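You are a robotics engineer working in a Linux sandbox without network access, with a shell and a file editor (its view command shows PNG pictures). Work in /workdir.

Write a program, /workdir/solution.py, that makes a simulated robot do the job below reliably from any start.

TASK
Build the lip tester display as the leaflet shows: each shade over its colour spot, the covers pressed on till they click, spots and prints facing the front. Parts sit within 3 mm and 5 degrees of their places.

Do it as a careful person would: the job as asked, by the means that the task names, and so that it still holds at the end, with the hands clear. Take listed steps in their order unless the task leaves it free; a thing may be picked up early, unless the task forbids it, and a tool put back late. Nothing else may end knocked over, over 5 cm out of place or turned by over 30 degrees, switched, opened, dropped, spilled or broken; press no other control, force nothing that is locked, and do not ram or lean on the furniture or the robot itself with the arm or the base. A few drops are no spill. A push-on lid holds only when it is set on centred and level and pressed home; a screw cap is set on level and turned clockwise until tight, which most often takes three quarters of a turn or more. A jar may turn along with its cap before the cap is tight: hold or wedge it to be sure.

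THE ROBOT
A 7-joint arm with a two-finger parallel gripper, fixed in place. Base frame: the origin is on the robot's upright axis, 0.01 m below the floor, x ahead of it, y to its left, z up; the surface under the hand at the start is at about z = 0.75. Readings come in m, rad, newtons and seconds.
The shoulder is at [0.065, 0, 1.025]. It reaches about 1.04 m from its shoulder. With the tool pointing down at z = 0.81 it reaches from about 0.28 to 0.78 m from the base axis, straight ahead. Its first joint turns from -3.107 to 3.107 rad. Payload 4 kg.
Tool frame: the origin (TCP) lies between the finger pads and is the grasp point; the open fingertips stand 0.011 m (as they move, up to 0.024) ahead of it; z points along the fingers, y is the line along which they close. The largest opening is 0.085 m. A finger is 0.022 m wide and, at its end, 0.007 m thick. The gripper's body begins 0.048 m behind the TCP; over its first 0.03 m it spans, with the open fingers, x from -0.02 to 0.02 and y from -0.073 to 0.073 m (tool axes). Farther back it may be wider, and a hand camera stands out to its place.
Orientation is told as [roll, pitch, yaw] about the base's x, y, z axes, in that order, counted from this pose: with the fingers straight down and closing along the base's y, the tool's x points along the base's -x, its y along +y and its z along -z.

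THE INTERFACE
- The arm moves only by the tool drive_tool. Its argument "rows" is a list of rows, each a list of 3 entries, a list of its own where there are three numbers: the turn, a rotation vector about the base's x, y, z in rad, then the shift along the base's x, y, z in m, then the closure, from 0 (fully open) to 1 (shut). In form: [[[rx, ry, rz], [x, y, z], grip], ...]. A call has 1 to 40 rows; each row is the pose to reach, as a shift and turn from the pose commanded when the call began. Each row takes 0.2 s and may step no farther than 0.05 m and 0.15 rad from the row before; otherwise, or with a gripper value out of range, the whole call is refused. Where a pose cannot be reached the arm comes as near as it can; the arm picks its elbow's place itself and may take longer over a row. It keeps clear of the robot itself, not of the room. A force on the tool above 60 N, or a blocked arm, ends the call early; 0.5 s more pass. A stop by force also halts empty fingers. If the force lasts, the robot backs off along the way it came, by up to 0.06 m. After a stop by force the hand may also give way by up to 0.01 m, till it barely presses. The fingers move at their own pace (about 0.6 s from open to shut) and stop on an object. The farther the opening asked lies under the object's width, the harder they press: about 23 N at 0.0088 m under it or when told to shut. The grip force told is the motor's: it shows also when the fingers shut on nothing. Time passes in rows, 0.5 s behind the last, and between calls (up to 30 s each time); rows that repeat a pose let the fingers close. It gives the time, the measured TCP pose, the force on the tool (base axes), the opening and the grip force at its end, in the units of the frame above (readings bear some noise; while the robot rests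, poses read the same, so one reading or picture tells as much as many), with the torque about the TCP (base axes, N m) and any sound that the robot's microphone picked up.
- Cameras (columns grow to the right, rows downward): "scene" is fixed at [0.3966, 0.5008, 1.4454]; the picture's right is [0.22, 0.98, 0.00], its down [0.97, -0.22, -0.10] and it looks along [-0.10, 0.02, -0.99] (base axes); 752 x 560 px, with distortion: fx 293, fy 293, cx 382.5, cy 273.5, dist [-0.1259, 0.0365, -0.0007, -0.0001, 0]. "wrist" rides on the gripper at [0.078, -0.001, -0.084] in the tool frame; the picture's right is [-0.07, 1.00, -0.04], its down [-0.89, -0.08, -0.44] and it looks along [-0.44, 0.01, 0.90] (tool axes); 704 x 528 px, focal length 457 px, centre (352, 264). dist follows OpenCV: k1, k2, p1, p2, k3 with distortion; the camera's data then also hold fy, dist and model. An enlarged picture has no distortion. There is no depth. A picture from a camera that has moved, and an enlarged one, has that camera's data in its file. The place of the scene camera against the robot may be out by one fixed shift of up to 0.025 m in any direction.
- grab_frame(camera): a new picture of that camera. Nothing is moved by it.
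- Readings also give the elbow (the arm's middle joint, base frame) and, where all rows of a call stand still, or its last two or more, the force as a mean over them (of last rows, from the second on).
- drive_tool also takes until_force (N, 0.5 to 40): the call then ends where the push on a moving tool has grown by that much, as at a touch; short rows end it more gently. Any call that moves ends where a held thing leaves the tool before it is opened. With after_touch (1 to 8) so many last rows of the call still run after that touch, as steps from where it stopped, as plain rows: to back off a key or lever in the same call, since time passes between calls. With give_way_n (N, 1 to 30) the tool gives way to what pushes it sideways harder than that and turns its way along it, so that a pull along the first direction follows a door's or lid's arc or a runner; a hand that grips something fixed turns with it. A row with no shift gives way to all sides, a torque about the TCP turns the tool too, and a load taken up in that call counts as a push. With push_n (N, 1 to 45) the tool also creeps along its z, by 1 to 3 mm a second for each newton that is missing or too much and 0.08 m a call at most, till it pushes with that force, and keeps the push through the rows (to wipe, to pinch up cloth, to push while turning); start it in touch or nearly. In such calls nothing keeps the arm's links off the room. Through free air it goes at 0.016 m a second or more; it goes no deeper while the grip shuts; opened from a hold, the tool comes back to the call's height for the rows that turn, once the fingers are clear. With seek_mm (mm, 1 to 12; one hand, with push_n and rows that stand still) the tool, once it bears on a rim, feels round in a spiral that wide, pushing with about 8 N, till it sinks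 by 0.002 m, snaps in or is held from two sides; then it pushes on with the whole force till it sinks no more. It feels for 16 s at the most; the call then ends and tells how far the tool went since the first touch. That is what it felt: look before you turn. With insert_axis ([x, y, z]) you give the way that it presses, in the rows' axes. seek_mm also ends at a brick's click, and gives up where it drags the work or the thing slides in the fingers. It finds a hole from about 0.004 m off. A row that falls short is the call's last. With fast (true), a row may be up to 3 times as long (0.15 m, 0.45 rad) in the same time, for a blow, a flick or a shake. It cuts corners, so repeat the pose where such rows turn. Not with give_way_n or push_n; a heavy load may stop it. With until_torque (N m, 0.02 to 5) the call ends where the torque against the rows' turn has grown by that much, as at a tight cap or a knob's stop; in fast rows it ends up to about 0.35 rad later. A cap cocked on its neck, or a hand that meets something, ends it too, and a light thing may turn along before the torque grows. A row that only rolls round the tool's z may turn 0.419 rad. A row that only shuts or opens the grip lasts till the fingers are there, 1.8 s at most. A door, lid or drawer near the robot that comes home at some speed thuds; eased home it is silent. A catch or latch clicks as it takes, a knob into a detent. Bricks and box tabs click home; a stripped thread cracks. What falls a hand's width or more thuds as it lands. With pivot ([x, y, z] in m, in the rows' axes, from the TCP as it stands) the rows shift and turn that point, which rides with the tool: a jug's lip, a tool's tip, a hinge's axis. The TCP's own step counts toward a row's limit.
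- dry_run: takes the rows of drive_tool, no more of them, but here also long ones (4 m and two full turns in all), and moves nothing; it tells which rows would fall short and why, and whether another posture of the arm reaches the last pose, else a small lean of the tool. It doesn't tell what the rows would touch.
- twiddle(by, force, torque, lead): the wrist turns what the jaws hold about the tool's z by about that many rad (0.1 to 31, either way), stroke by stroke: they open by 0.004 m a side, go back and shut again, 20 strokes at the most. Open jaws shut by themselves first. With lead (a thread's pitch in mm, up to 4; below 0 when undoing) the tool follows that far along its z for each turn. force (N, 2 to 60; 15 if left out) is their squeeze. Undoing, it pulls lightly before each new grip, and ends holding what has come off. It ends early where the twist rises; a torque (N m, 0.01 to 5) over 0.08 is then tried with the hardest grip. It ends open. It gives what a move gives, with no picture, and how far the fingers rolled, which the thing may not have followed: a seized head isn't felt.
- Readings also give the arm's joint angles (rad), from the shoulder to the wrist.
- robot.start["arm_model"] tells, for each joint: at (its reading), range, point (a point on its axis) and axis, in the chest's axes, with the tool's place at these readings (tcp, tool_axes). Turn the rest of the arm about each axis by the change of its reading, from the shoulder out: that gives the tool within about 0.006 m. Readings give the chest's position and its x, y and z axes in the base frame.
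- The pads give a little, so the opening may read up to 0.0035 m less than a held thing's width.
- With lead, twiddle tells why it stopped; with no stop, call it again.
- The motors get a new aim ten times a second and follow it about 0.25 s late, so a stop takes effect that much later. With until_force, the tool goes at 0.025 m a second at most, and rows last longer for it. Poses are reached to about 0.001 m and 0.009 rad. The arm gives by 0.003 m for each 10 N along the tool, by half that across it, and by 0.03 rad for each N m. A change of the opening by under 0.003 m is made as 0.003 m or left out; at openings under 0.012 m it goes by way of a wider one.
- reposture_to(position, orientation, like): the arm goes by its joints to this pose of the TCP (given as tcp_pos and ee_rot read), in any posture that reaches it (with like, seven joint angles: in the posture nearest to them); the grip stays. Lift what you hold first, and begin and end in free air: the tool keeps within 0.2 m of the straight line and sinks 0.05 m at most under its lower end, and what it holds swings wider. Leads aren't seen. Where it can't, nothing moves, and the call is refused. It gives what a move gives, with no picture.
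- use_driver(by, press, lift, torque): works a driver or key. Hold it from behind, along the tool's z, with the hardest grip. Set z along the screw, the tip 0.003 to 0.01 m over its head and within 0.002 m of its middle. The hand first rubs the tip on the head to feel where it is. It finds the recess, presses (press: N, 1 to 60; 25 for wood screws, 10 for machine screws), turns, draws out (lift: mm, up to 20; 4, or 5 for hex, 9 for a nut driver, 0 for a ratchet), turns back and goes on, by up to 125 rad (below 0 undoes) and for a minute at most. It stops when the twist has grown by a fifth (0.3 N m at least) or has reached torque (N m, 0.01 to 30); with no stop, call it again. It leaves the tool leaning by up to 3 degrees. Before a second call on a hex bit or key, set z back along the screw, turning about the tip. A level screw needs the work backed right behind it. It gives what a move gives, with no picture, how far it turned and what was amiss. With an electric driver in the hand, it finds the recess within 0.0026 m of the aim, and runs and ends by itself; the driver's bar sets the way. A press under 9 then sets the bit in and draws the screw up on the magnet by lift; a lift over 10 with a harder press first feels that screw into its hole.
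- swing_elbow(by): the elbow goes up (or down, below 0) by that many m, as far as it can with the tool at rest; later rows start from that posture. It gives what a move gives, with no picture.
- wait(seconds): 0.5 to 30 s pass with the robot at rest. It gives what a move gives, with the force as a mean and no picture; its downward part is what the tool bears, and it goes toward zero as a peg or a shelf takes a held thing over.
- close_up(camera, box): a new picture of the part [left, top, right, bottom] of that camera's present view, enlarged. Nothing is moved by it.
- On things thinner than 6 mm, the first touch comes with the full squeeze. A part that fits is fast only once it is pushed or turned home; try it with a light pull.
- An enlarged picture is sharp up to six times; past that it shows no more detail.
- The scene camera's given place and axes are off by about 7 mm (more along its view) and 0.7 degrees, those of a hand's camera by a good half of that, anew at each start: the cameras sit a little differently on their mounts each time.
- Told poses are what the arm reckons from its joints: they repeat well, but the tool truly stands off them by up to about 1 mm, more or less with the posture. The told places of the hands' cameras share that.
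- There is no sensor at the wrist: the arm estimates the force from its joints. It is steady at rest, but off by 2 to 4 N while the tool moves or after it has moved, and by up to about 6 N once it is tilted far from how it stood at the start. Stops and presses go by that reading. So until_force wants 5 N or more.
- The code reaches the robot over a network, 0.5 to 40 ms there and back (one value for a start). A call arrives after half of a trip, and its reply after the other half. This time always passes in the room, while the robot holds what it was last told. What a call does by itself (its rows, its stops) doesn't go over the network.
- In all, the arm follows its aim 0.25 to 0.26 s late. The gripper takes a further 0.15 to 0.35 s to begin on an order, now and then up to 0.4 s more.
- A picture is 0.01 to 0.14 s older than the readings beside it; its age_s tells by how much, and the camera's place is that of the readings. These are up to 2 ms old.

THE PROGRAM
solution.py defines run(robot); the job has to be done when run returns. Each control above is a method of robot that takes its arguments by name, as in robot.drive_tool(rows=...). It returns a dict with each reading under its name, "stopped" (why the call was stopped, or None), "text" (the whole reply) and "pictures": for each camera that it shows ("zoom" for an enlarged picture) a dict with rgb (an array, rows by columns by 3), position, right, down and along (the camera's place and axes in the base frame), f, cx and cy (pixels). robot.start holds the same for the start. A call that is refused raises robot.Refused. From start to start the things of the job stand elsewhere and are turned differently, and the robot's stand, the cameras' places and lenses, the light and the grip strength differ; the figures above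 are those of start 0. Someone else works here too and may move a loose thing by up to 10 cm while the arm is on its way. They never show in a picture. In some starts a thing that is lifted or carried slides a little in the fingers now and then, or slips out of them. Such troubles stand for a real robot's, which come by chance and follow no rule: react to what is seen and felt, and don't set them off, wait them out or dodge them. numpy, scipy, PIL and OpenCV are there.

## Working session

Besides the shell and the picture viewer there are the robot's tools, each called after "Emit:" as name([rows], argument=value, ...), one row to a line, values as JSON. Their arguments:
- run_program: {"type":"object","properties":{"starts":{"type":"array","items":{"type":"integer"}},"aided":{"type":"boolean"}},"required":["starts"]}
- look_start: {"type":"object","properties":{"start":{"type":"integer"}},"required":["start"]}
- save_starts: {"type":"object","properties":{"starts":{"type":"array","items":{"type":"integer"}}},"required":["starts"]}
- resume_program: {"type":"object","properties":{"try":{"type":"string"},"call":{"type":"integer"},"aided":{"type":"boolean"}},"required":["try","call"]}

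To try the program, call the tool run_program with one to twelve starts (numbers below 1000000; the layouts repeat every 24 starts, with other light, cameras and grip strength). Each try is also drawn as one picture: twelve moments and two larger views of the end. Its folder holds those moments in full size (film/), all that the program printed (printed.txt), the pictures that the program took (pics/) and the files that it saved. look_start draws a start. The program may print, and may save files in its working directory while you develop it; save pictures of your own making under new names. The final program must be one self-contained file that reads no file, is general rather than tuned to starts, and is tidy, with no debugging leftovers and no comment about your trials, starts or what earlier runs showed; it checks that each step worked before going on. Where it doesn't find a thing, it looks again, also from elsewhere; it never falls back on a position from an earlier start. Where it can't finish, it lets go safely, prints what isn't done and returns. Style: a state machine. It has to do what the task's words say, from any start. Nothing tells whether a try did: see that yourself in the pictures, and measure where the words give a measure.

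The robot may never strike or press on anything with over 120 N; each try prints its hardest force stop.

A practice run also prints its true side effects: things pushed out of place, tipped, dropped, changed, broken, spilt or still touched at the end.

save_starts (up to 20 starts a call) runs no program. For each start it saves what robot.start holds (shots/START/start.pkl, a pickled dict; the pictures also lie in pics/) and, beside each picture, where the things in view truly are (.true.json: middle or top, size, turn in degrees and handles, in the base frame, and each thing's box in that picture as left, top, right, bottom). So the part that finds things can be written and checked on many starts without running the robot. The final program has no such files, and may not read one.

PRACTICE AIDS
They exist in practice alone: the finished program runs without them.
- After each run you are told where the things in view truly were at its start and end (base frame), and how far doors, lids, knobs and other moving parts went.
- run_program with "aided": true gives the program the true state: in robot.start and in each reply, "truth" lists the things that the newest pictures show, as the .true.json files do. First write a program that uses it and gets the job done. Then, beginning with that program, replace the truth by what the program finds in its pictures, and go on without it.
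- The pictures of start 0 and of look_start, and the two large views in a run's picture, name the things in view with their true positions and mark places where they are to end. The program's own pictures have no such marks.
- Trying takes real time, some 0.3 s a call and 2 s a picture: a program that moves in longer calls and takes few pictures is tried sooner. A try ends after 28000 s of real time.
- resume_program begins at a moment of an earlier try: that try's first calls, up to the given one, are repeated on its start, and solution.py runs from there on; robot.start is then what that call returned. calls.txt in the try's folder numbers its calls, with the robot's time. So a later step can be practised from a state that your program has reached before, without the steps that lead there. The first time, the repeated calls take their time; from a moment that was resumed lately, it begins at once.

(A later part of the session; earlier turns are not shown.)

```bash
        self.scout.travel(frames_of(np.array([[0.7, 0.45, 0.4, 0, 0, 0]]))[0])


def run(robot):
    Job(robot).run()
EOF
python3 - <<'EOF'
p='/workdir/src/50_plan.py'; s=open(p).read()
s=s.replace('''def crowding(frames, hand, solids):''','''def crowding(frames, hand, solids, least=0.0008):''').replace("np.where(room < 0.0008, np.inf","np.where(room < least, np.inf")
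s=s.replace("def pose_costs(frames, hand, solids):","def pose_costs(frames, hand, solids, **options):").replace("crowding(frames[reached], hand, solids)","crowding(frames[reached], hand, solids, **options)")
s=s.replace("def plan_release(part, grip, seat, solids):","def plan_release(part, grip, seat, solids, **options):").replace("costs = pose_costs(frames @ grip.frame, empty_hand(grip.width + 0.006), solids)\n    costs += 20","costs = pose_costs(frames @ grip.frame, empty_hand(grip.width + 0.006), solids, **options)\n    costs += 20")
open(p,'w').write(s)
p='/workdir/src/80_job.py'; s=open(p).read()
s=s.replace("lenient=True","least=-0.0005"); open(p,'w').write(s)
p='/workdir/dev/debug_tail.py'; s=open(p).read()
a=s.index("_CASES = []"); b=s.index("def run(robot)")
s=s[:a]+'''_fit_held = fit_held
def fit_held(part, view, tool):
    r = _fit_held(part, view, tool); R = tool[:3, :3]
    LOG('  in hand: belief', _err(part, R), '| fit %.2f' % r.match, (r.frame - part.frame)[:3, 3] * 1e3, '%.1f' % np.degrees(rotvec_of(r.frame @ inverse(part.frame)) @ R[:, 1]), _err(r, R))
    return r
_insert = Job.insert
def insert(s):
    _S['home'] = s.transfer.release @ inverse(s.transfer.part.frame) @ s.arm.frame
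    try: return _insert(s)
    finally: LOG('   down', (s.arm.frame - _S['home'])[:3, 3] * 1e3, 'F', s.arm.force, 'q', np.array(s.arm.joints))
Job.insert = insert
_seek = Arm.seek
def seek(s): LOG('   seek', (s.frame - _S['home'])[:3, 3] * 1e3); _seek(s)
Arm.seek = seek
_wrap(Job, 'slide', lambda s, r: LOG('NOTE slide', s.stroke.holder.kind.name, len(s.stroke.frames) - 1, 'from home', np.array(apart(s.stroke.holder.frame, s.homes.get(s.stroke.holder, s.stroke.holder.frame))) * [1e3, 57.3]))
_follow = Scout.follow
def follow(s, h, views):
    f = h.frame; _follow(s, h, views); d = np.array(apart(f, h.frame)) * [1e3, 57.3]
    if d[0] > 3: LOG('NOTE follow', h.kind.name, d)
Scout.follow = follow
_wrap(Scene, 'forget', lambda s, r, p: sys._getframe(2).f_code.co_name != 'find' and LOG('NOTE forget', p.kind.name, p.centre * 1e3, '%.2f' % p.match))
_wrap(Job, 'plan_regrip', lambda s, r, pairs: LOG('NOTE regrip', r, r and s.place.frame[:3, 2:].T.ravel() * [1, 1, 1, 1e3, 1e3, 1e3]))
def _matches(s, r, seats, loose):
    if s.seat.spot is not None and len(seats) == 4:
        U = ((tint(s.seat.below.part.colour)[:, None] - tint([p.colour for p in loose])) ** 2).sum(2)
        c = sorted(U[range(4), list(p)].sum() for p in itertools.permutations(range(4)))
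        LOG('shades %.4f %.4f' % (c[0], c[1]))
_wrap(Job, 'matches', _matches)
_choose = Job.choose
def choose(s):
    sc = s.scene; ix = lambda p: sc.parts.index(p) if p in sc.parts else None
    _S.setdefault('states', {})[_S['n']] = dict(parts=[(p.kind.name, p.frame, p.colour, ix(p.holder)) for p in sc.parts], clutter=[(c.frame, c.half, c.round) for c in sc.clutter],
        vacant=list(sc.vacant), floor=sc.floor, scale=sc.scale, mount=s.scout.mount.copy(), seats=[ix(x.part) for x in s.seats], homes={ix(h): f for h, f in s.homes.items()}, opening=s.arm.opening, tool=s.arm.frame)
    pickle.dump(_S['states'], open('states.pkl', 'wb'))
    return _choose(s)
Job.choose = choose
'''+s[b:]
s=s.replace("s.seat.foot, 'cost","s.seat.foot, 'parking' * s.parking, 'cost")
open(p,'w').write(s)
p='/workdir/dev/sum.py'; s=open(p).read()
s=s.replace("""        elif b.startswith('pressed'): out.append('snap' if 'snap' in b else f'NOSNAP@{n}')\n""","""        elif b.startswith('shades'):
            x,y=map(float,b.split()[1:])
            if y<1.6*x: out.append(b)\n""")
s=s.replace("""out.append(f'\\n   @{n} {b[:130]}\\n  ')""","""out.append('{@'+n+' '+re.sub(r'\\s+',' ',b.split(' ',1)[1].split(' -> ')[0])[:110]+'}')""")
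s=s.replace("if z>2.2 or z<-2","if z>2.8 or z<-2")
open(p,'w').write(s)
EOF
python3 build.py debug; cd dev; cat > t23.py <<'EOF'
"""offline run of Job.choose on all layouts with ideal execution"""
from t12 import *
def job_of(n):
    sc=scene(n); j=Job.__new__(Job); j.scene=sc; j.steps=leaflet(sc.base); j.tries=Counter(); j.homes={}; j.parking=False
    r,s,h=[sc.all(k)[0] for k in (RACK,STRIP,HEADER)]
    r.frame=pose((s.frame+h.frame)[:3,3]/2-Z*.005*sc.scale,turn(Z*(heading((h.frame-s.frame)[:3,3])-np.pi/2)))
    for p in sc.parts:
        if p.kind in STOCK: p.holder=sc.holder_of(p)
    col=np.array([[200,0,0],[0,200,0],[0,0,200],[99,99,99]])
    for b in BARS: sc.all(b)[0].colour=list(col)
    for k in (LIPSTICK,GLOSS):
        for p,c in zip(sc.all(k),col): p.colour=c
    return j
if __name__=='__main__':
  for n in map(int,sys.argv[1:]):
    j=job_of(n+24); sc=j.scene; o=f'{n}'; t0=time.time()
    while True:
        st=j.choose()
        if st==j.tidy:
            try: st=j.tidy()
            except AttributeError: break
        if st==j.approach:
            t=j.transfer; sc.lift(t.part); t.part.frame=j.place.frame; t.part.holder=j.place.holder
            if not j.parking: j.seat.part=t.part
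            if j.parking or t.cost>1.5: o+=' %s%s %.1f/%d'%(t.part.kind.name[-5:],'*'*j.parking,t.cost,round(np.degrees(between(t.grip.frame[:3,2],-Z))))
        elif st==j.slide:
            h,F=j.stroke.holder,j.stroke.frames[:9]; j.homes.setdefault(h,h.frame); sc.move(h,F[-1]@inverse(F[0])@h.frame)
            o+=' [%s %d t%d->%d,%d°]'%(h.kind.name[-4:],len(j.stroke.frames)-1,np.degrees(between(F[0,:3,2],-Z)),*np.array(apart(h.frame,j.homes[h]))*[1e3,57.3])
        else: o+=' FAIL '+st.__name__+' '+j.seat.kind.name; break
    print(o,'t%d'%(time.time()-t0),flush=True)
EOF
export OMP_NUM_THREADS=1; python3 t23.py $(seq 0 11) > /tmp/a 2>&1 & python3 t23.py $(seq 12 23) > /tmp/b 2>&1; wait; cat /tmp/a /tmp/b
```

```text
0 [rack 17 t17->80,0°] [rack 8 t5->0,0°] t24
1 [rack 21 t11->79,0°] [rack 13 t11->159,0°] [rack 5 t11->209,0°] [rack 21 t0->130,0°] [rack 13 t5->50,0°] [rack 5 t5->0,0°] t38
2 [rack 20 t11->79,0°] [rack 8 t0->0,0°] t31
3 cover 1.6/64 cover 1.8/75 t25
4 panel 2.3/16 cover 2.4/75 [rack 16 t11->80,0°] [rack 8 t11->159,0°] [rack 16 t5->80,0°] [rack 8 t5->0,0°] t27
5 [rack 21 t17->79,0°] [rack 13 t11->159,0°] [rack 16 t5->80,0°] [rack 8 t5->1,0°] t28
6 cover 2.2/75 [rack 19 t17->79,11°] [rack 12 t17->159,16°] [rack 3 t17->189,20°] [rack 19 t11->109,15°] [rack 11 t6->29,4°] t36
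7 cover* 2.4/110 [rack 15 t11->80,0°] [rack 8 t5->0,0°] t37
8 cover* 1.1/110 cover 1.6/75 [rack 16 t11->79,5°] [rack 8 t11->0,0°] t39
choose: no grip brings a side panel to its place
9 FAIL search side panel t0
10 [rack 4 t17->39,5°] t20
11 t20
12 panel 1.6/32 [rack 18 t11->80,0°] [rack 10 t11->159,0°] [rack 16 t5->80,0°] [rack 8 t5->1,0°] t32
13 [rack 4 t17->39,2°] t22
14 t20
15 cover* 0.5/90 t26
16 cover 1.7/75 cover 2.4/75 [rack 4 t17->40,0°] t28
17 [rack 4 t5->39,0°] t22
18 t19
19 panel* 1.0/32 [base 4 t17->39,5°] d cup 1.8/5 [rack 27 t17->79,0°] [rack 19 t17->160,0°] [rack 10 t17->238,0°] [rack 24 t11->159,0°] [rack 16 t11->79,0°] [rack 8 t11->1,0°] t39
20 t17
21 panel* 2.2/32 [rack 11 t11->80,0°] [rack 8 t11->0,0°] t20
22 cover 2.0/48 t21
23 t17
```

```bash
cd /workdir && ls && wc -l src/*.py && cat build.py && cat src/10_head.py src/20_kit.py
```

```text
build.py
dev
pics
runs
shots
solution.py
src
start0
  141 src/10_head.py
  170 src/20_kit.py
  271 src/30_vision.py
  264 src/40_scene.py
  332 src/50_plan.py
   60 src/60_arm.py
  284 src/70_scout.py
  417 src/80_job.py
 1939 total
"""python3 build.py [debug|none] : joins src/*.py; 'debug' appends dev/debug_tail.py"""
import glob, sys
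text = '\n\n'.join(open(f).read().rstrip('\n') + '\n' for f in sorted(glob.glob('/workdir/src/*.py')))
open('/workdir/dev/sol.py', 'w').write(text)
mode = sys.argv[1] if len(sys.argv) > 1 else 'final'
if mode != 'none':
    open('/workdir/solution.py', 'w').write(text + ('' if mode == 'final' else '\n\n' + open(f'/workdir/dev/{mode}_tail.py').read()))
"""Builds the lip tester display.

The wrist camera finds the parts by fitting edge models of the kit, a planner chooses grasps that are in reach
and clear of everything seen, and each part is felt into its seat. A state machine runs the leaflet's steps.
Lengths are in metres, except in the kit's drawings, which are in millimetres at nominal size.
Poses are 4 x 4 matrices in the base frame.
"""
import itertools
from collections import Counter, namedtuple
from contextlib import suppress
from functools import lru_cache

import cv2
import numpy as np
from numpy.linalg import inv as inverse
from scipy.cluster.hierarchy import fclusterdata
from scipy.optimize import linear_sum_assignment
from scipy.spatial.transform import Rotation

X, Y, Z = np.eye(3)
MM = 0.001


class Trouble(Exception):
    """A step did not work out."""


# ---------------------------------------------------------------- geometry

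def unit(v):
    v = np.asarray(v, float)
    return v / np.maximum(np.linalg.norm(v, axis=-1, keepdims=True), 1e-12)


def wrap(angle):
    return (angle + np.pi) % (2 * np.pi) - np.pi


def heading(v):
    return np.arctan2(v[1], v[0])


def level(angle):
    """The level unit vector with this heading."""
    return np.array([np.cos(angle), np.sin(angle), 0.0])


def between(a, b):
    return np.arccos(np.clip(unit(a) @ unit(b), -1, 1))


def turn(rotvec):
    return cv2.Rodrigues(np.asarray(rotvec, float))[0]


def rotvec_of(matrix):
    return Rotation.from_matrix(matrix[:3, :3]).as_rotvec()


def pose(position=(0, 0, 0), axes=np.eye(3)):
    result = np.eye(4)
    result[:3, :3], result[:3, 3] = axes, position
    return result


def apply(frame, points):
    return np.asarray(points, float) @ frame[:3, :3].T + frame[:3, 3]


def shifted(frame, shift):
    return pose(frame[:3, 3] + shift, frame[:3, :3])


def turned(frame, rotvec, pivot):
    rotation = turn(rotvec)
    return pose(pivot + rotation @ (frame[:3, 3] - pivot), rotation @ frame[:3, :3])


def swing(a, b):
    """The smallest rotation vector that takes direction a to direction b."""
    return unit(np.cross(a, b)) * between(a, b)


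def apart(a, b):
    """Distance and angle between two poses."""
    cosine = (np.sum(a[:3, :3] * b[:3, :3]) - 1) / 2
    return np.linalg.norm(a[:3, 3] - b[:3, 3]), np.arccos(np.clip(cosine, -1, 1))


class Solid:
    """A box, or a cylinder about its own z."""

    def __init__(self, frame, half, round_=False):
        self.frame, self.half, self.round = frame, np.asarray(half, float), round_
        self.centre, self.radius = frame[:3, 3], np.linalg.norm(half)

    def moved(self, frame):
        return Solid(frame @ self.frame, self.half, self.round)

    def distance(self, points):
        """Signed distance of points from the surface."""
        q = np.abs((points - self.centre) @ self.frame[:3, :3])
        if self.round:
            q = np.stack([np.hypot(q[..., 0], q[..., 1]), q[..., 2]], -1) - self.half[1:]
        else:
            q = q - self.half
        return np.linalg.norm(np.maximum(q, 0), axis=-1) + np.minimum(q.max(-1), 0)

    def hides(self, points, eye, grow):
        """Which points have this solid, grown by a margin, between them and the eye."""
        half = self.half + grow
        start = (points - self.centre) @ self.frame[:3, :3]
        way = (eye - points) @ self.frame[:3, :3] + 1e-12
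        a, b = (-half - start) / way, (half - start) / way
        enter, leave = np.minimum(a, b), np.maximum(a, b)
        if self.round:
            square = (way[:, :2] ** 2).sum(1)
            middle = -(start[:, :2] * way[:, :2]).sum(1) / square
            spread = middle ** 2 - ((start[:, :2] ** 2).sum(1) - half[0] ** 2) / square
            spread = np.sign(spread) * np.sqrt(np.abs(spread))
            enter[:, 0], leave[:, 0] = middle - spread, middle + spread
        return np.maximum(enter.max(1), 0) < np.minimum(leave.min(1), 1)

    def surface(self, step):
        """Points all over the surface, about a step apart."""
        axes = [np.linspace(-1, 1, int(np.ceil(2 * h / step)) + 1) for h in self.half]
        grid = np.stack(np.meshgrid(*axes), -1).reshape(-1, 3)
        grid = grid[np.abs(grid).max(1) == 1]
        if self.round:
            grid[:, :2] = unit(grid[:, :2]) * np.abs(grid[:, :2]).max(1, keepdims=True)
        return apply(self.frame, grid * self.half)


def box(x, y, z, round_=False):
    """A solid from its spans in mm; a single number stands for a span to both sides."""
    spans = np.array([(-s, s) if np.isscalar(s) else sorted(s) for s in (x, y, z)], float) * MM
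    return Solid(pose(spans.mean(1)), (spans[:, 1] - spans[:, 0]) / 2, round_)


def rod(radius, low, high):
    return box(radius, radius, (low, high), True)
# ---------------------------------------------------------------- the kit
# Each part has its origin in the middle of its foot, z up and its front toward -y.
# Edges are rows of a point and the edge's direction there.

def line(a, b, count):
    a, b = np.array(a, float), np.array(b, float)
    share = (np.arange(count)[:, None] + 1) / (count + 1)
    return np.hstack([(a + share * (b - a)) * MM, np.tile(unit(b - a), (count, 1))])


def outline(corners, step):
    pairs = zip(corners, corners[1:])
    return np.vstack([line(a, b, max(1, round(np.linalg.norm(np.subtract(a, b)) / step))) for a, b in pairs])


def rectangle(width, depth, z, step, x=0.0, y=0.0):
    signs = [(-1, -1), (1, -1), (1, 1), (-1, 1), (-1, -1)]
    return outline([(x + i * width / 2, y + j * depth / 2, z) for i, j in signs], step)


def circle(radius, z, count, x=0.0, y=0.0):
    angle = np.arange(count) * 2 * np.pi / count
    cos, sin = np.cos(angle), np.sin(angle)
    return np.c_[(x + radius * cos) * MM, (y + radius * sin) * MM, np.full(count, z * MM), -sin, cos, 0 * angle]


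def card_edges(width, thickness, height, step):
    corners = [(-width / 2, height), (-width / 2, 0), (width / 2, 0), (width / 2, height)]
    faces = [outline([(x, y, z) for x, z in corners], height / 8) for y in (-thickness / 2, thickness / 2)]
    ends = [line((x, -thickness / 2, z), (x, thickness / 2, z), 2) for x, z in corners]
    return [rectangle(width, thickness, height, step)] + faces + ends


class Kind:
    """The drawing of one kind of thing. Tubes are (radius, low, high) of round parts and give their silhouettes."""

    def __init__(self, name, edges, solids, tubes=()):
        self.name, self.edges, self.solids, self.tubes = name, np.vstack(edges), solids, tubes
        self.height = max(s.centre[2] + s.half[2] for s in solids)
        self.skin = np.vstack([s.surface(0.006 if s.radius < 0.07 else 0.01) for s in solids])


POCKETS = (-60, -20, 20, 60)
TRAY_POCKETS = (-63, -21, 21, 63)
PANEL_PROFILE = [(-45, 0), (-45, 36), (-33, 36), (-33, 46), (-17, 46), (-17, 36), (-2, 36), (-2, 76), (13.5, 76),
                 (13.5, 86), (29.5, 86), (29.5, 76), (45, 76), (45, 0), (-45, 0)]

BASE = Kind('display base',
            [rectangle(230, 154, 24, 6), rectangle(9.6, 92, 24, 12, 95, 10), rectangle(9.6, 92, 24, 12, -95, 10),
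             rectangle(164, 7.5, 24, 16, 0, 67), rectangle(123.5, 6.7, 24, 16, -40, -61.5),
             circle(15.2, 24, 20, 62, -55)],
            [box(115, 77, (0, 24))])
PANEL = Kind('side panel',
             [outline([(x, y, z) for y, z in PANEL_PROFILE], 5) for x in (-4, 4)]
             + [line((-4, y, z), (4, y, z), 3 if z else 6) for y, z in PANEL_PROFILE[1:]],
             [box(4, 45, (0, 36)), box(4, (-2, 45), (30, 76)), box(4, (-33, -17), (30, 47)),
              box(4, (13.5, 29.5), (70, 87))])
LIPSTICK_BAR, GLOSS_BAR = (
    Kind(name,
         [rectangle(216, 38, 18, 6)] + [rectangle(9.1, 17.2, 18, 5, x) for x in (-95, 95)]
         + [circle(radius + chamfer, z, 12, x) for x in POCKETS for chamfer, z in ((0, 17.4), (1.7, 18))],
         [box(108, 19, (0, 18))])
    for name, radius in (('lipstick bar', 10.9), ('gloss bar', 9.4)))
HEADER = Kind('header card', card_edges(160, 5, 200, 8), [box(80, 2.5, (0, 200))])
STRIP = Kind('price strip', card_edges(120, 4, 38, 6), [box(60, 2, (0, 38))])
LIPSTICK = Kind('lipstick',
                [circle(10.2, 0.5, 24), circle(10.4, 28, 24), circle(7, 48, 16), circle(2, 67, 4)],
                [rod(10.5, 0, 28), rod(7, 27, 48), rod(5.7, 47, 60), rod(2.5, 59, 67)],
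                [(10.5, 0, 28), (7, 28, 48), (5.7, 48, 58)])
GLOSS = Kind('lip gloss', [circle(9, 0.5, 24), circle(9, 52, 16), circle(9, 81.3, 24)], [rod(9, 0, 81.5)],
             [(9, 0, 82)])
COVER = Kind('cover', [circle(10.4, 0, 32), circle(10.5, 42, 16), circle(10.5, 45.3, 24)], [rod(10.5, 0, 45.5)],
             [(10.4, 0, 45)])
CUP = Kind('wand cup', [circle(13.7, 0.5, 28), circle(13.9, 49.7, 24), circle(11, 50, 20)],
           [rod(14, 0, 50), rod(9, 49, 63)], [(14, 0, 50)])
RACK = Kind('panel rack', [rectangle(190, 150, 26, 6, 0, 1.5)], [box(95, (-73.5, 76.5), (0, 26))])
FULL_RACK = Kind('full rack', [RACK.edges, rectangle(120, 4, 43, 10, 0, -56.5), rectangle(160, 5, 205, 10, 0, 56.5)],
                 RACK.solids)
TRAY = Kind('tester tray', [rectangle(173, 172, 14, 8)] + [circle(11.4, 14, 12, x, 2.5) for x in TRAY_POCKETS],
            [box(86.5, 86, (0, 14))])
BARS = (LIPSTICK_BAR, GLOSS_BAR)
BASE_SLOTS = ((PANEL, (-95, 10, 8)), (PANEL, (95, 10, 8)), (CUP, (62, -55, 8)), (STRIP, (-40, -61.5, 8)),
              (HEADER, (0, 67, 8)))
RACK_SLOTS = ((STRIP, -56.5, 0.0), (PANEL, -19.4, np.pi / 2), (PANEL, 19.4, np.pi / 2), (HEADER, 56.5, 0.0))


class Part:
    """A thing on the table and where it is believed to be."""

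    def __init__(self, kind, frame, scale):
        self.kind, self.frame, self.scale = kind, frame, scale
        self.match = 0.0
        self.colour = None
        self.holder = None
        self.views = []

    def at(self, frame):
        return Part(self.kind, frame, self.scale)

    def point(self, *place):
        """Where a place of the drawing is."""
        return apply(self.frame, np.array(place, float) * MM * self.scale)

    def seat(self, x, y, z, yaw=0.0):
        """The pose of something that stands at a place of the drawing."""
        return pose(self.point(x, y, z), self.frame[:3, :3] @ turn(Z * yaw))

    @property
    def centre(self):
        return self.point(0, 0, self.kind.height / MM / 2)

    @property
    def axis(self):
        return self.frame[:3, 2]

    @property
    def upright(self):
        return self.axis[2] > 0.9

    def solids(self):
        return [Solid(self.frame @ pose(s.centre * self.scale), s.half * self.scale, s.round)
                for s in self.kind.solids]

    def skin(self):
        return apply(self.frame, self.kind.skin * self.scale)

    def edges(self, eye):
        """Edge points and directions in the part's own frame, with the silhouettes that this eye sees."""
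        edges = [self.kind.edges]
        eye = apply(inverse(self.frame), eye) / self.scale
        for radius, low, high in self.kind.tubes:
            ratio = radius * MM / max(np.hypot(eye[0], eye[1]), 1e-9)
            if ratio < 0.3:
                for side in (-1, 1):
                    rim = level(heading(eye) + side * np.arccos(ratio)) * radius
                    edges.append(line(rim + Z * low, rim + Z * high, round((high - low) / 5)))
        edges = np.vstack(edges)
        return edges[:, :3], edges[:, 3:]


# ---------------------------------------------------------------- the hand

OPEN = 0.085


def tip_reach(gap):
    """How far the fingertips stand ahead of the TCP at this opening."""
    return np.sqrt(0.057 ** 2 - (gap / 2 - 0.006) ** 2) - 0.0327


def link(a, b, width):
    """A bar of the finger's linkage between two joints (y, z)."""
    a, b = np.r_[0, a] * MM, np.r_[0, b] * MM
    along = unit(b - a)
    return box(width, 6.5, (-4, np.linalg.norm(b - a) / MM + 4)).moved(pose(a, np.c_[X, np.cross(along, X), along]))


def finger_solids(gap):
    g, t = gap / 2 / MM, tip_reach(gap) / MM
    root, inner, outer = np.array([(13.2, -77.5), (g + 7.5, t - 44.5), (g + 25.5, t - 51)])
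    knuckle = [np.interp(g, (0, 13.5, 42.5), places) for places in ((55.5, 59.5, 64), (-63.7, -70, -87.6))]
    finger = [box(11, (g, g + 7.5), (t - 37.5, t)), box(7.5, (g + 7, g + 13.3), (t - 40, t - 7)),
              link(inner, outer, 14), link(inner, (2 * inner + root) / 3, 14), link((3 * inner + 2 * root) / 5, root, 19.5),
              link(outer, knuckle, 14), link(knuckle, (35, -87), 7)]
    return [solid.moved(pose(axes=turn(Z * angle))) for solid in finger for angle in (0, np.pi)]


HAND_BODY = [box(15, 24, (-64, -49)), box(20, 43, (-100, -64)), box(30, 36, (-100, -78)), rod(41, -340, -96),
             box((60, 102), 22, (-135, -88)), box((38, 70), 10, (-142, -115)), box((38, 86), 47, (-180, -145)),
             box((-56, -28), 20, (-130, -86))]
```

```bash
cd /workdir && cat src/50_plan.py src/60_arm.py
```

```text
# ---------------------------------------------------------------- reach and room

SHOULDER = np.array([0.06, 0.0, 1.025])
UPPER_ARM, FOREARM, HAND_LENGTH = 0.421, 0.314, 0.31
DOWN = np.diag([-1.0, 1.0, -1.0])
LOOSE_HEIGHT = 0.1


def turns(rotvecs):
    return Rotation.from_rotvec(rotvecs).as_matrix()


def stances_of(frames):
    """Tool poses as the wrist's bearing, radius and height from the shoulder, the tool's lean (2) and its twist."""
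    wrist = frames[:, :3, 3] - HAND_LENGTH * frames[:, :3, 2] - SHOULDER
    bearing = heading(wrist.T)
    local = turns(-np.outer(bearing, Z)) @ frames[:, :3, :3]
    lean = unit(np.cross(-Z, local[:, :, 2])) * np.arccos(np.clip(-local[:, 2:, 2], -1, 1))
    twist = heading((turns(-lean) @ local)[:, :, 0].T)
    return np.c_[bearing, np.hypot(wrist[:, 0], wrist[:, 1]), wrist[:, 2], lean[:, :2], twist]


def frames_of(stances):
    frames, bearing = np.tile(np.eye(4), (len(stances), 1, 1)), turns(stances[:, :1] * Z)
    frames[:, :3, :3] = bearing @ turns(stances[:, 3:] * [1, 1, 0]) @ turns((stances[:, 5:] + np.pi) * Z) @ DOWN
    frames[:, :3, 3] = (SHOULDER + bearing[:, :, 0] * stances[:, 1:2] + stances[:, 2:3] * Z
                        + HAND_LENGTH * frames[:, :3, 2])
    return frames


def forearms(frames):
    """The wrists' places and the forearms' directions, with the elbow up."""
    wrist = frames[:, :3, 3] - HAND_LENGTH * frames[:, :3, 2]
    span, out = np.linalg.norm(wrist - SHOULDER, axis=1, keepdims=True), unit(wrist - SHOULDER)
    cosine = np.clip((FOREARM ** 2 + span ** 2 - UPPER_ARM ** 2) / (2 * FOREARM * span), -1, 1)
    return wrist, cosine * out - np.sqrt(1 - cosine ** 2) * unit(Z - out[:, 2:] * out)


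def strain(frames):
    """How near to its limits the arm comes at each pose: 0 is at ease, infinity is out of reach."""
    bearing, radius, height, _, _, twist = stances_of(frames).T
    forearm = forearms(frames)[1]
    in_tool = np.einsum('nij,ni->nj', frames[:, :3, :3], forearm)
    sideways = np.c_[-np.sin(bearing), np.cos(bearing), 0 * bearing]
    roll = np.arctan2((frames[:, :3, 2] * sideways).sum(1), (frames[:, :3, 2] * np.cross(sideways, forearm)).sum(1))
    bend = np.arccos(np.clip(in_tool[:, 2], -1, 1))
    last_joint = twist + wrap(heading(in_tool.T) - twist)
    limits = [(np.hypot(radius, height), 0.69, 0.729), (radius, 0.28, 0.2), (height, -0.02, -0.12),
              (np.abs(bearing), 1.45, 1.85), (bend, 1.7, 1.95), (bend, 0.4, 0.12), (np.abs(roll), 0.7, 1.9),
              (np.abs(last_joint), 2.1, 2.8)]
    excess = np.array([np.maximum((value - easy) / (limit - easy), 0) for value, easy, limit in limits])
    return np.where(excess.max(0) > 1, np.inf, (excess ** 2).sum(0) + 0.05 * np.abs(twist))


class Hand:
    """Points all over the hand at one opening, with the solids that it holds, in the tool frame."""

    def __init__(self, gap, held=()):
        fingers = finger_solids(gap)
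        groups = [(fingers[:4], 0.005, 0.0), (fingers[4:], 0.007, 0.001), (HAND_BODY, 0.012, 0.004), (held, 0.008, 0.0)]
        pieces = [(solid, solid.surface(step), margin) for solids, step, margin in groups for solid in solids]
        self.centres = np.array([solid.centre for solid, _, _ in pieces])
        self.radii = np.array([solid.radius + margin for solid, _, margin in pieces])
        self.points = np.vstack([points for _, points, _ in pieces])
        self.piece = np.repeat(np.arange(len(pieces)), [len(points) for _, points, _ in pieces])
        self.margins = np.array([margin for _, _, margin in pieces])[self.piece]

    def lowest(self, frame):
        return apply(frame, self.points)[:, 2].min()

    def room(self, frames, solids, enough):
        """How far hand and forearm keep from the solids at each pose, counted up to what is enough."""
        axes, origins = frames[:, :3, :3].transpose(0, 2, 1), frames[:, None, :3, 3]
        wrist, forearm = forearms(frames)
        arm = wrist[:, None] - forearm[:, None] * np.linspace(0, 0.25, 6)[:, None]
        balls = np.hstack([arm, self.centres @ axes + origins])
        points, room = self.points @ axes + origins, np.full(len(frames), enough)
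        for solid in solids:
            distance = solid.distance(balls)
            room = np.minimum(room, distance[:, :6].min(1) - 0.065)
            near = (distance[:, 6:] - self.radii < room[:, None]) & (room[:, None] > -0.005)
            if near.any():
                which, point = np.nonzero(near[:, self.piece])
                np.minimum.at(room, which, solid.distance(points[which, point]) - self.margins[point])
        return room


empty_hand = lru_cache(64)(Hand)


def rows_along(stances, pace):
    """Poses a row apart through the stances, with a gentle start and end."""
    fine = np.vstack([np.linspace(a, b, 20) for a, b in zip(stances, stances[1:])])
    frames = frames_of(fine)
    steps = [max(np.divide(apart(a, b), (0.044, 0.13))) / pace for a, b in zip(frames, frames[1:])]
    progress = np.r_[0, np.cumsum(steps)]
    count = int(progress[-1]) + 3
    speed = np.minimum(np.minimum(np.arange(count), np.arange(count)[::-1]) + 1, 3)
    marks = np.cumsum(speed) / speed.sum() * progress[-1]
    return frames_of(np.array([np.interp(marks, progress, column) for column in fine.T]).T)


def raised(stance, height):
    height = min(height, 0.55)
    return np.r_[stance[0], min(stance[1], np.sqrt(0.72 ** 2 - height ** 2)), height, stance[3:]]


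def route(start, goal, hand, solids, floor):
    """Stances that lead from one pose to another in reach and clear of everything, or None."""
    frames = np.array([start, goal])
    ends, room = stances_of(frames), hand.room(frames, solids, 0.02)

    def free(way):
        path = rows_along(way, 0.5)
        away = np.linalg.norm(path[:, None, :3, 3] - frames[:, :3, 3], axis=2)
        needed = np.minimum((np.minimum(room - 0.002, 0.01) + 0.05 * away).min(1), 0.018)
        return (np.isfinite(strain(path)[away[:, 0] > 0.02]).all()
                and all((hand.room(path[i::3], solids, 0.02) >= needed[i::3]).all() for i in range(3)))

    def climb(end):
        top = np.r_[min(end[0], 1.4), 0.46, 0.5, 0, 0, np.clip(end[5], -2.6, 2.6)]
        steps = np.random.default_rng(0).normal(size=(80, 6)) * [0.2, 0.08, 0.08, 0.15, 0.2, 0.2]
        exits = (raised(end + step, end[2] + step[2] + 0.08) for step in steps * np.linspace(0, 1.5, 80)[:, None])
        return next((way for way in ([end, exit_, top] for exit_ in exits) if free(way)), None)

    if np.linalg.norm((start - goal)[:2, 3]) < 0.03 and apart(start, goal)[1] < 0.3 and free(ends):
        return list(ends)
    least = ends[:, 2] + np.maximum([floor + LOOSE_HEIGHT - hand.lowest(frame) for frame in frames], 0)
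    for height in np.arange(min(least.min(), 0.5), 0.56, 0.04):
        way = [ends[0], *[raised(end, max(own, height)) for end, own in zip(ends, least)], ends[1]]
        if free(way):
            return way
    up = climb(ends[0])
    down = up and climb(ends[1])
    return down and up + down[::-1]


# ---------------------------------------------------------------- grasps

HOVER = 0.055
SPINS = np.array([pose(axes=turn(Z * angle)) for angle in np.radians(np.arange(0, 360, 15))])
TILTS = np.radians([0] + [side * tilt for tilt in (5, 10, 16, 24, 32, 40, 48, 56, 64) for side in (-1, 1)])

# Where a kind may be held: the closing axis, the width, places (x, y), heights of the fingertips' lowest corner
# (the best first) and a cost.
HOLDS = {
    PANEL: [(Y, 47, [(0, 21.5)], (52, 60), 0.0), (X, 8, [(0, 18)], (54, 64), 0.1)],
    HEADER: [(Y, 5, [(x, 0) for x in (0, -25, 25, -50, 50)], (170, 180), 0.0)],
    STRIP: [(Y, 4, [(x, 0) for x in (0, -20, 20, -40, 40, -48, -54, -59)], (24, 27, 30), 0.0)],
    LIPSTICK: [(Y, 21, [(0, 0)], (16, 18.5, 21, 5), 0.0)],
    GLOSS: [(Y, 18, [(0, 0)], (52, 62, 36), 0.0)],
    COVER: [(Y, 21, [(0, 0)], (24, 31, 14), 0.0)],
    CUP: [(Y, 28, [(0, 0)], (28, 34, 40, 14), 0.0)],
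    **{bar: [(Y, 38, [(x, 0) for x in (0, -20, 20, -40, 40, -60, 60)], (3.5,), 0.0)] for bar in BARS},
}

# A pose of the tool in a part's frame, the part's width there and how awkward it is.
Grip = namedtuple('Grip', 'frame width cost')


def tilted_tool(closing, tilt):
    ahead = turn(closing * tilt) @ -Z
    return np.c_[np.cross(closing, ahead), closing, ahead]


def grips_on(part):
    bites, tilts = (0.006,) if part.kind in BARS else (0.01,), TILTS
    if not part.upright:
        bites, tilts = (0.008, 0.004, 0.0), np.r_[TILTS, np.radians([-110, -90, -75, 75, 90, 110])]
    for axis, width, places, lows, cost in HOLDS[part.kind]:
        width, sides = width * MM * part.scale, (1,) if part.kind.tubes else (1, -1)
        for place, (rank, low), tilt, side, bite in itertools.product(places, enumerate(lows), tilts, sides, bites):
            axes = tilted_tool(axis * side, tilt)
            pad = np.r_[place, low] * MM * part.scale + Z * (bite * np.cos(tilt) + 0.011 * abs(np.sin(tilt)))
            slant = abs(tilt) if part.upright else abs(abs(tilt) - np.pi / 2) / 2
            yield Grip(pose(pad - axes[:, 2] * (tip_reach(width) - bite), axes), width,
                       cost + 0.2 * rank + slant + slant ** 2 + (place[0] / 50) ** 2 + 40 * (bites[0] - bite))


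def ease(frames):
    """The strain of going straight down to each pose."""
    return np.maximum(strain(frames), strain(pose(Z * HOVER) @ frames))


def crowding(frames, hand, solids, least=0.0008):
    """How tight it is for the hand at each pose; infinite where it would touch something."""
    room, around = hand.room(frames, solids, 0.003), hand.room(pose(Z * 0.008) @ frames, solids, 0.01)
    return np.where(room < least, np.inf, (1 - room / 0.003) ** 2 + (1 - around / 0.01) ** 2)


def pose_costs(frames, hand, solids, **options):
    """How awkward it is to go straight down to each pose; infinite where it cannot be done."""
    costs = ease(frames)
    reached = np.isfinite(costs)
    if reached.any():
        costs[reached] += crowding(frames[reached], hand, solids, **options)
    return costs


def spun(kind, frame):
    """The poses of a part that come to the same: a round one may be turned about its axis."""
    return frame @ (SPINS if kind.tubes else SPINS[:1])


def releases(part, seat):
    """The poses in which a part may be let go at a seat. The strip may lean in its slot's mouth and slide home."""
    leaning = [seat @ pose(Z * 0.011 * part.scale, turn(X * lean)) for lean in (0.13, 0.16, 0.19) if part.kind is STRIP]
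    return np.array([*spun(part.kind, seat), *leaning])


def opening_at(frame, width, solids):
    """The widest opening about a part at which the fingers keep clear."""
    gaps = [width + extra for extra in (0.016, 0.012, 0.009, 0.006)]
    rooms = [empty_hand(gap).room(shifted(frame, Z * 0.002)[None], solids, 0.004)[0] for gap in gaps]
    return next(gap for gap, room in zip(gaps, rooms) if room >= min(max(rooms) - 0.0003, (gap - width) / 3))


Transfer = namedtuple('Transfer', 'cost part grip pick release')


def hand_with(part, grip):
    return Hand(grip.width, part.at(inverse(grip.frame)).solids())


def plan_release(part, grip, seat, solids, **options):
    """The cost and pose of the best way to let a part go at a seat."""
    frames = releases(part, seat)
    costs = pose_costs(frames @ grip.frame, empty_hand(grip.width + 0.006), solids, **options)
    costs += 20 * (1 - frames[:, :3, 2] @ seat[:3, 2])
    return costs.min(), frames[costs.argmin()]


def plan_transfer(part, seat, solids, floor):
    """The least awkward transfer of a part to a seat among the solids, or None."""
    grips, found = list(grips_on(part)), []
    bounds = np.array([grip.cost for grip in grips])
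    for frames in (spun(part.kind, part.frame), releases(part, seat)):
        bounds += ease(np.vstack([frames @ grip.frame for grip in grips])).reshape(len(grips), -1).min(1)
    for index in np.argsort(bounds):
        if bounds[index] >= min([transfer.cost + 0.2 for transfer in found], default=np.inf):
            break
        grip = grips[index]
        picks, hand = spun(part.kind, part.frame) @ grip.frame, empty_hand(grip.width + 0.006)
        if hand.room(picks[:1], part.solids(), 0.003)[0] > 0.001:
            costs = pose_costs(picks, hand, solids)
            cost, release = plan_release(part, grip, seat, solids) if np.isfinite(costs).any() else (np.inf, None)
            if np.isfinite(cost):
                found.append(Transfer(grip.cost + costs.min() + cost, part, grip, picks[costs.argmin()], release))
    for transfer in sorted(found, key=lambda transfer: transfer.cost)[:6]:
        ends = pose(Z * HOVER) @ [transfer.pick, transfer.release @ transfer.grip.frame]
        if route(*ends, hand_with(part, transfer.grip), solids, floor):
            return transfer
    return None


def plan_press(part, solids):
    """The pose in which the shut fingertips rest on the top of a round part, or None."""
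    touches = []
    for tilt in np.linspace(-0.3, 0.3, 7):
        axes = tilted_tool(Y, tilt)
        corner = np.array([-0.009 * np.sign(round(axes[2, 0], 6)), 0, tip_reach(0)])
        touches.append(pose(part.point(0, 0, part.kind.height / MM)) @ SPINS @ pose(-axes @ corner, axes))
    frames = np.vstack(touches)
    costs = pose_costs(frames, empty_hand(0), solids) + 30 * (1 + frames[:, 2, 2])
    return frames[costs.argmin()] if np.isfinite(costs).any() else None


# ---------------------------------------------------------------- sliding a holder

SLIDE_GAP, SLIDE_STEP = 0.072, 0.01

# The tool's poses, a step apart, with the sides of its open fingers against a holder or a part in it.
Slide = namedtuple('Slide', 'holder frames')


def finger_rests(part, side):
    """Tool poses with both open fingers just clear of the front (-1) or the back (1) of a part."""
    _, depth, height = part.kind.solids[0].half * part.scale
    for flip, tilt in itertools.product((1, -1), np.radians(np.arange(-36, 37, 6))):
        axes = tilted_tool(X * flip, tilt)
        outward = axes[:, 0] * np.sign(axes[1, 0] * side)
        hooked = axes[1, 2] * side > 0
        bite = 0.012 if hooked else 0.008
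        corner = np.array([0, side * (depth + 0.003 + hooked * bite * abs(np.tan(tilt))), 2 * height - bite])
        yield part.frame @ pose(corner + 0.011 * outward - tip_reach(SLIDE_GAP) * axes[:, 2], axes)


def plan_slide(holder, handle, side, drawback, steps, scene):
    """The best slide of a holder by one side of a handle, or None if none is worth it.

    The drawback is a function of the holder's motion. Paths are arcs along which two fingers push without slipping.
    """
    others, hand, found = scene.obstacles(scene.group(holder)), empty_hand(SLIDE_GAP), []
    skin, ahead = holder.skin()[::3], -side * handle.frame[:3, 1]

    def room(motion):
        return min(solid.distance(apply(motion, skin)).min() for solid in others[:-1])

    needed = min(room(np.eye(4)) - 0.001, 0.015)
    for skew, curve in itertools.product((0, -0.2, 0.2, -0.4, 0.4), (0, -1.2, 1.2, -2.4, 2.4)):
        step = shifted(turned(np.eye(4), Z * curve * SLIDE_STEP, holder.centre), turn(Z * skew) @ ahead * SLIDE_STEP)
        path = [np.eye(4)]
        while len(path) <= steps and room(path[-1] @ step) > needed:
            path = path + [path[-1] @ step]
            found.append((drawback(path[-1]) + 0.5 + 0.04 * len(path) * (1 + abs(skew) + abs(curve) / 6), path))
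    rests = np.array(list(finger_rests(handle, side)))
    first = pose_costs(rests, hand, scene.obstacles()) + 2 * (1 + rests[:, 2, 2])
    for cost, path in sorted(found, key=lambda entry: entry[0])[:40]:
        costs = first + pose_costs(path[-1] @ rests, hand, others)
        if cost < drawback(np.eye(4)) and np.isfinite(costs).any():
            return Slide(holder, np.array(path) @ rests[costs.argmin()])
    return None


def reach_drawback(demands):
    """Each demand is tool poses that ride with a holder and their costs; one pose of each has to be in reach."""
    def drawback(motion):
        return sum(np.min(costs + ease(motion @ frames), initial=10) for frames, costs in demands)
    return drawback


def pick_demand(part, seat, solids):
    grips = list(grips_on(part))
    return (np.array([part.frame @ grip.frame for grip in grips]),
            np.array([grip.cost + plan_release(part, grip, seat, solids)[0] for grip in grips]))


def seat_demand(part, solids):
    grips = list(grips_on(part))
    frames = np.vstack([releases(part, part.frame)[::3] @ grip.frame for grip in grips])
    costs = np.repeat([grip.cost for grip in grips], len(frames) // len(grips))
    return frames, costs + crowding(frames, empty_hand(grips[0].width + 0.006), solids)
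# ---------------------------------------------------------------- the arm

class Arm:
    """Moves the tool. Rows are reckoned from the measured pose, so a short move takes up what a long one missed."""

    def __init__(self, robot):
        self.robot, self.opening, self.sounds = robot, OPEN, []
        self.note(robot.start)

    def note(self, reply):
        self.frame = pose(reply['tcp_pos'], Rotation.from_euler('xyz', reply['ee_rot']).as_matrix() @ DOWN)
        self.gap, self.force, self.joints = reply['finger_gap'], reply['contact_force'], reply['joint angles']
        if reply.get('heard'):
            self.sounds.append(str(reply['heard']))
        return reply

    def drive(self, frames, **options):
        """Runs through the poses and tells whether it got to the last."""
        closure = float(np.clip(1 - self.opening / OPEN, 0, 1))
        for first in range(0, len(frames), 40):
            rows = [[rotvec_of(frame @ inverse(self.frame)).tolist(), (frame - self.frame)[:3, 3].tolist(), closure]
                    for frame in frames[first:first + 40]]
            reply = self.note(self.robot.drive_tool(rows=rows, **options))
            if reply['stopped'] or 'out of reach' in reply['text']:
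                return False
        return True

    def follow(self, way, pace):
        frames = rows_along(way, pace)
        return self.drive([*frames, frames[-1]])

    def line_to(self, goal, step, **options):
        start = self.frame
        count = int(max(np.divide(apart(start, goal), (step, 0.04)))) + 1
        shift, rotvec = (goal - start)[:3, 3], rotvec_of(goal @ inverse(start))
        return self.drive([shifted(turned(start, rotvec * share, start[:3, 3]), shift * share)
                           for share in np.arange(1, count + 1) / count], **options)

    def shift(self, by, step, **options):
        return self.line_to(shifted(self.frame, by), step, **options)

    def open_to(self, gap):
        self.opening = gap
        self.drive([self.frame])

    def seek(self):
        self.drive([self.frame] * 2, push_n=10, seek_mm=4, insert_axis=[0, 0, -1])

    def raise_elbow(self):
        if abs(self.joints[2]) > 0.9:
            with suppress(self.robot.Refused):
                self.note(self.robot.swing_elbow(by=0.3))

    def unwind(self):
        """Takes up the plain posture, elbow up, high over the table."""
        bearing = float(np.clip(stances_of(self.frame[None])[0, 0], 0, 1.2))
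        home = frames_of(np.array([[bearing, 0.45, 0.385, 0, 0, 0]]))[0]
        angles = Rotation.from_matrix(home[:3, :3] @ DOWN).as_euler('xyz')
        self.note(self.robot.reposture_to(position=home[:3, 3].tolist(), orientation=angles.tolist(),
                                          like=[bearing, 0.33, 0, 1.3, 0, 1.5, 0]))
```

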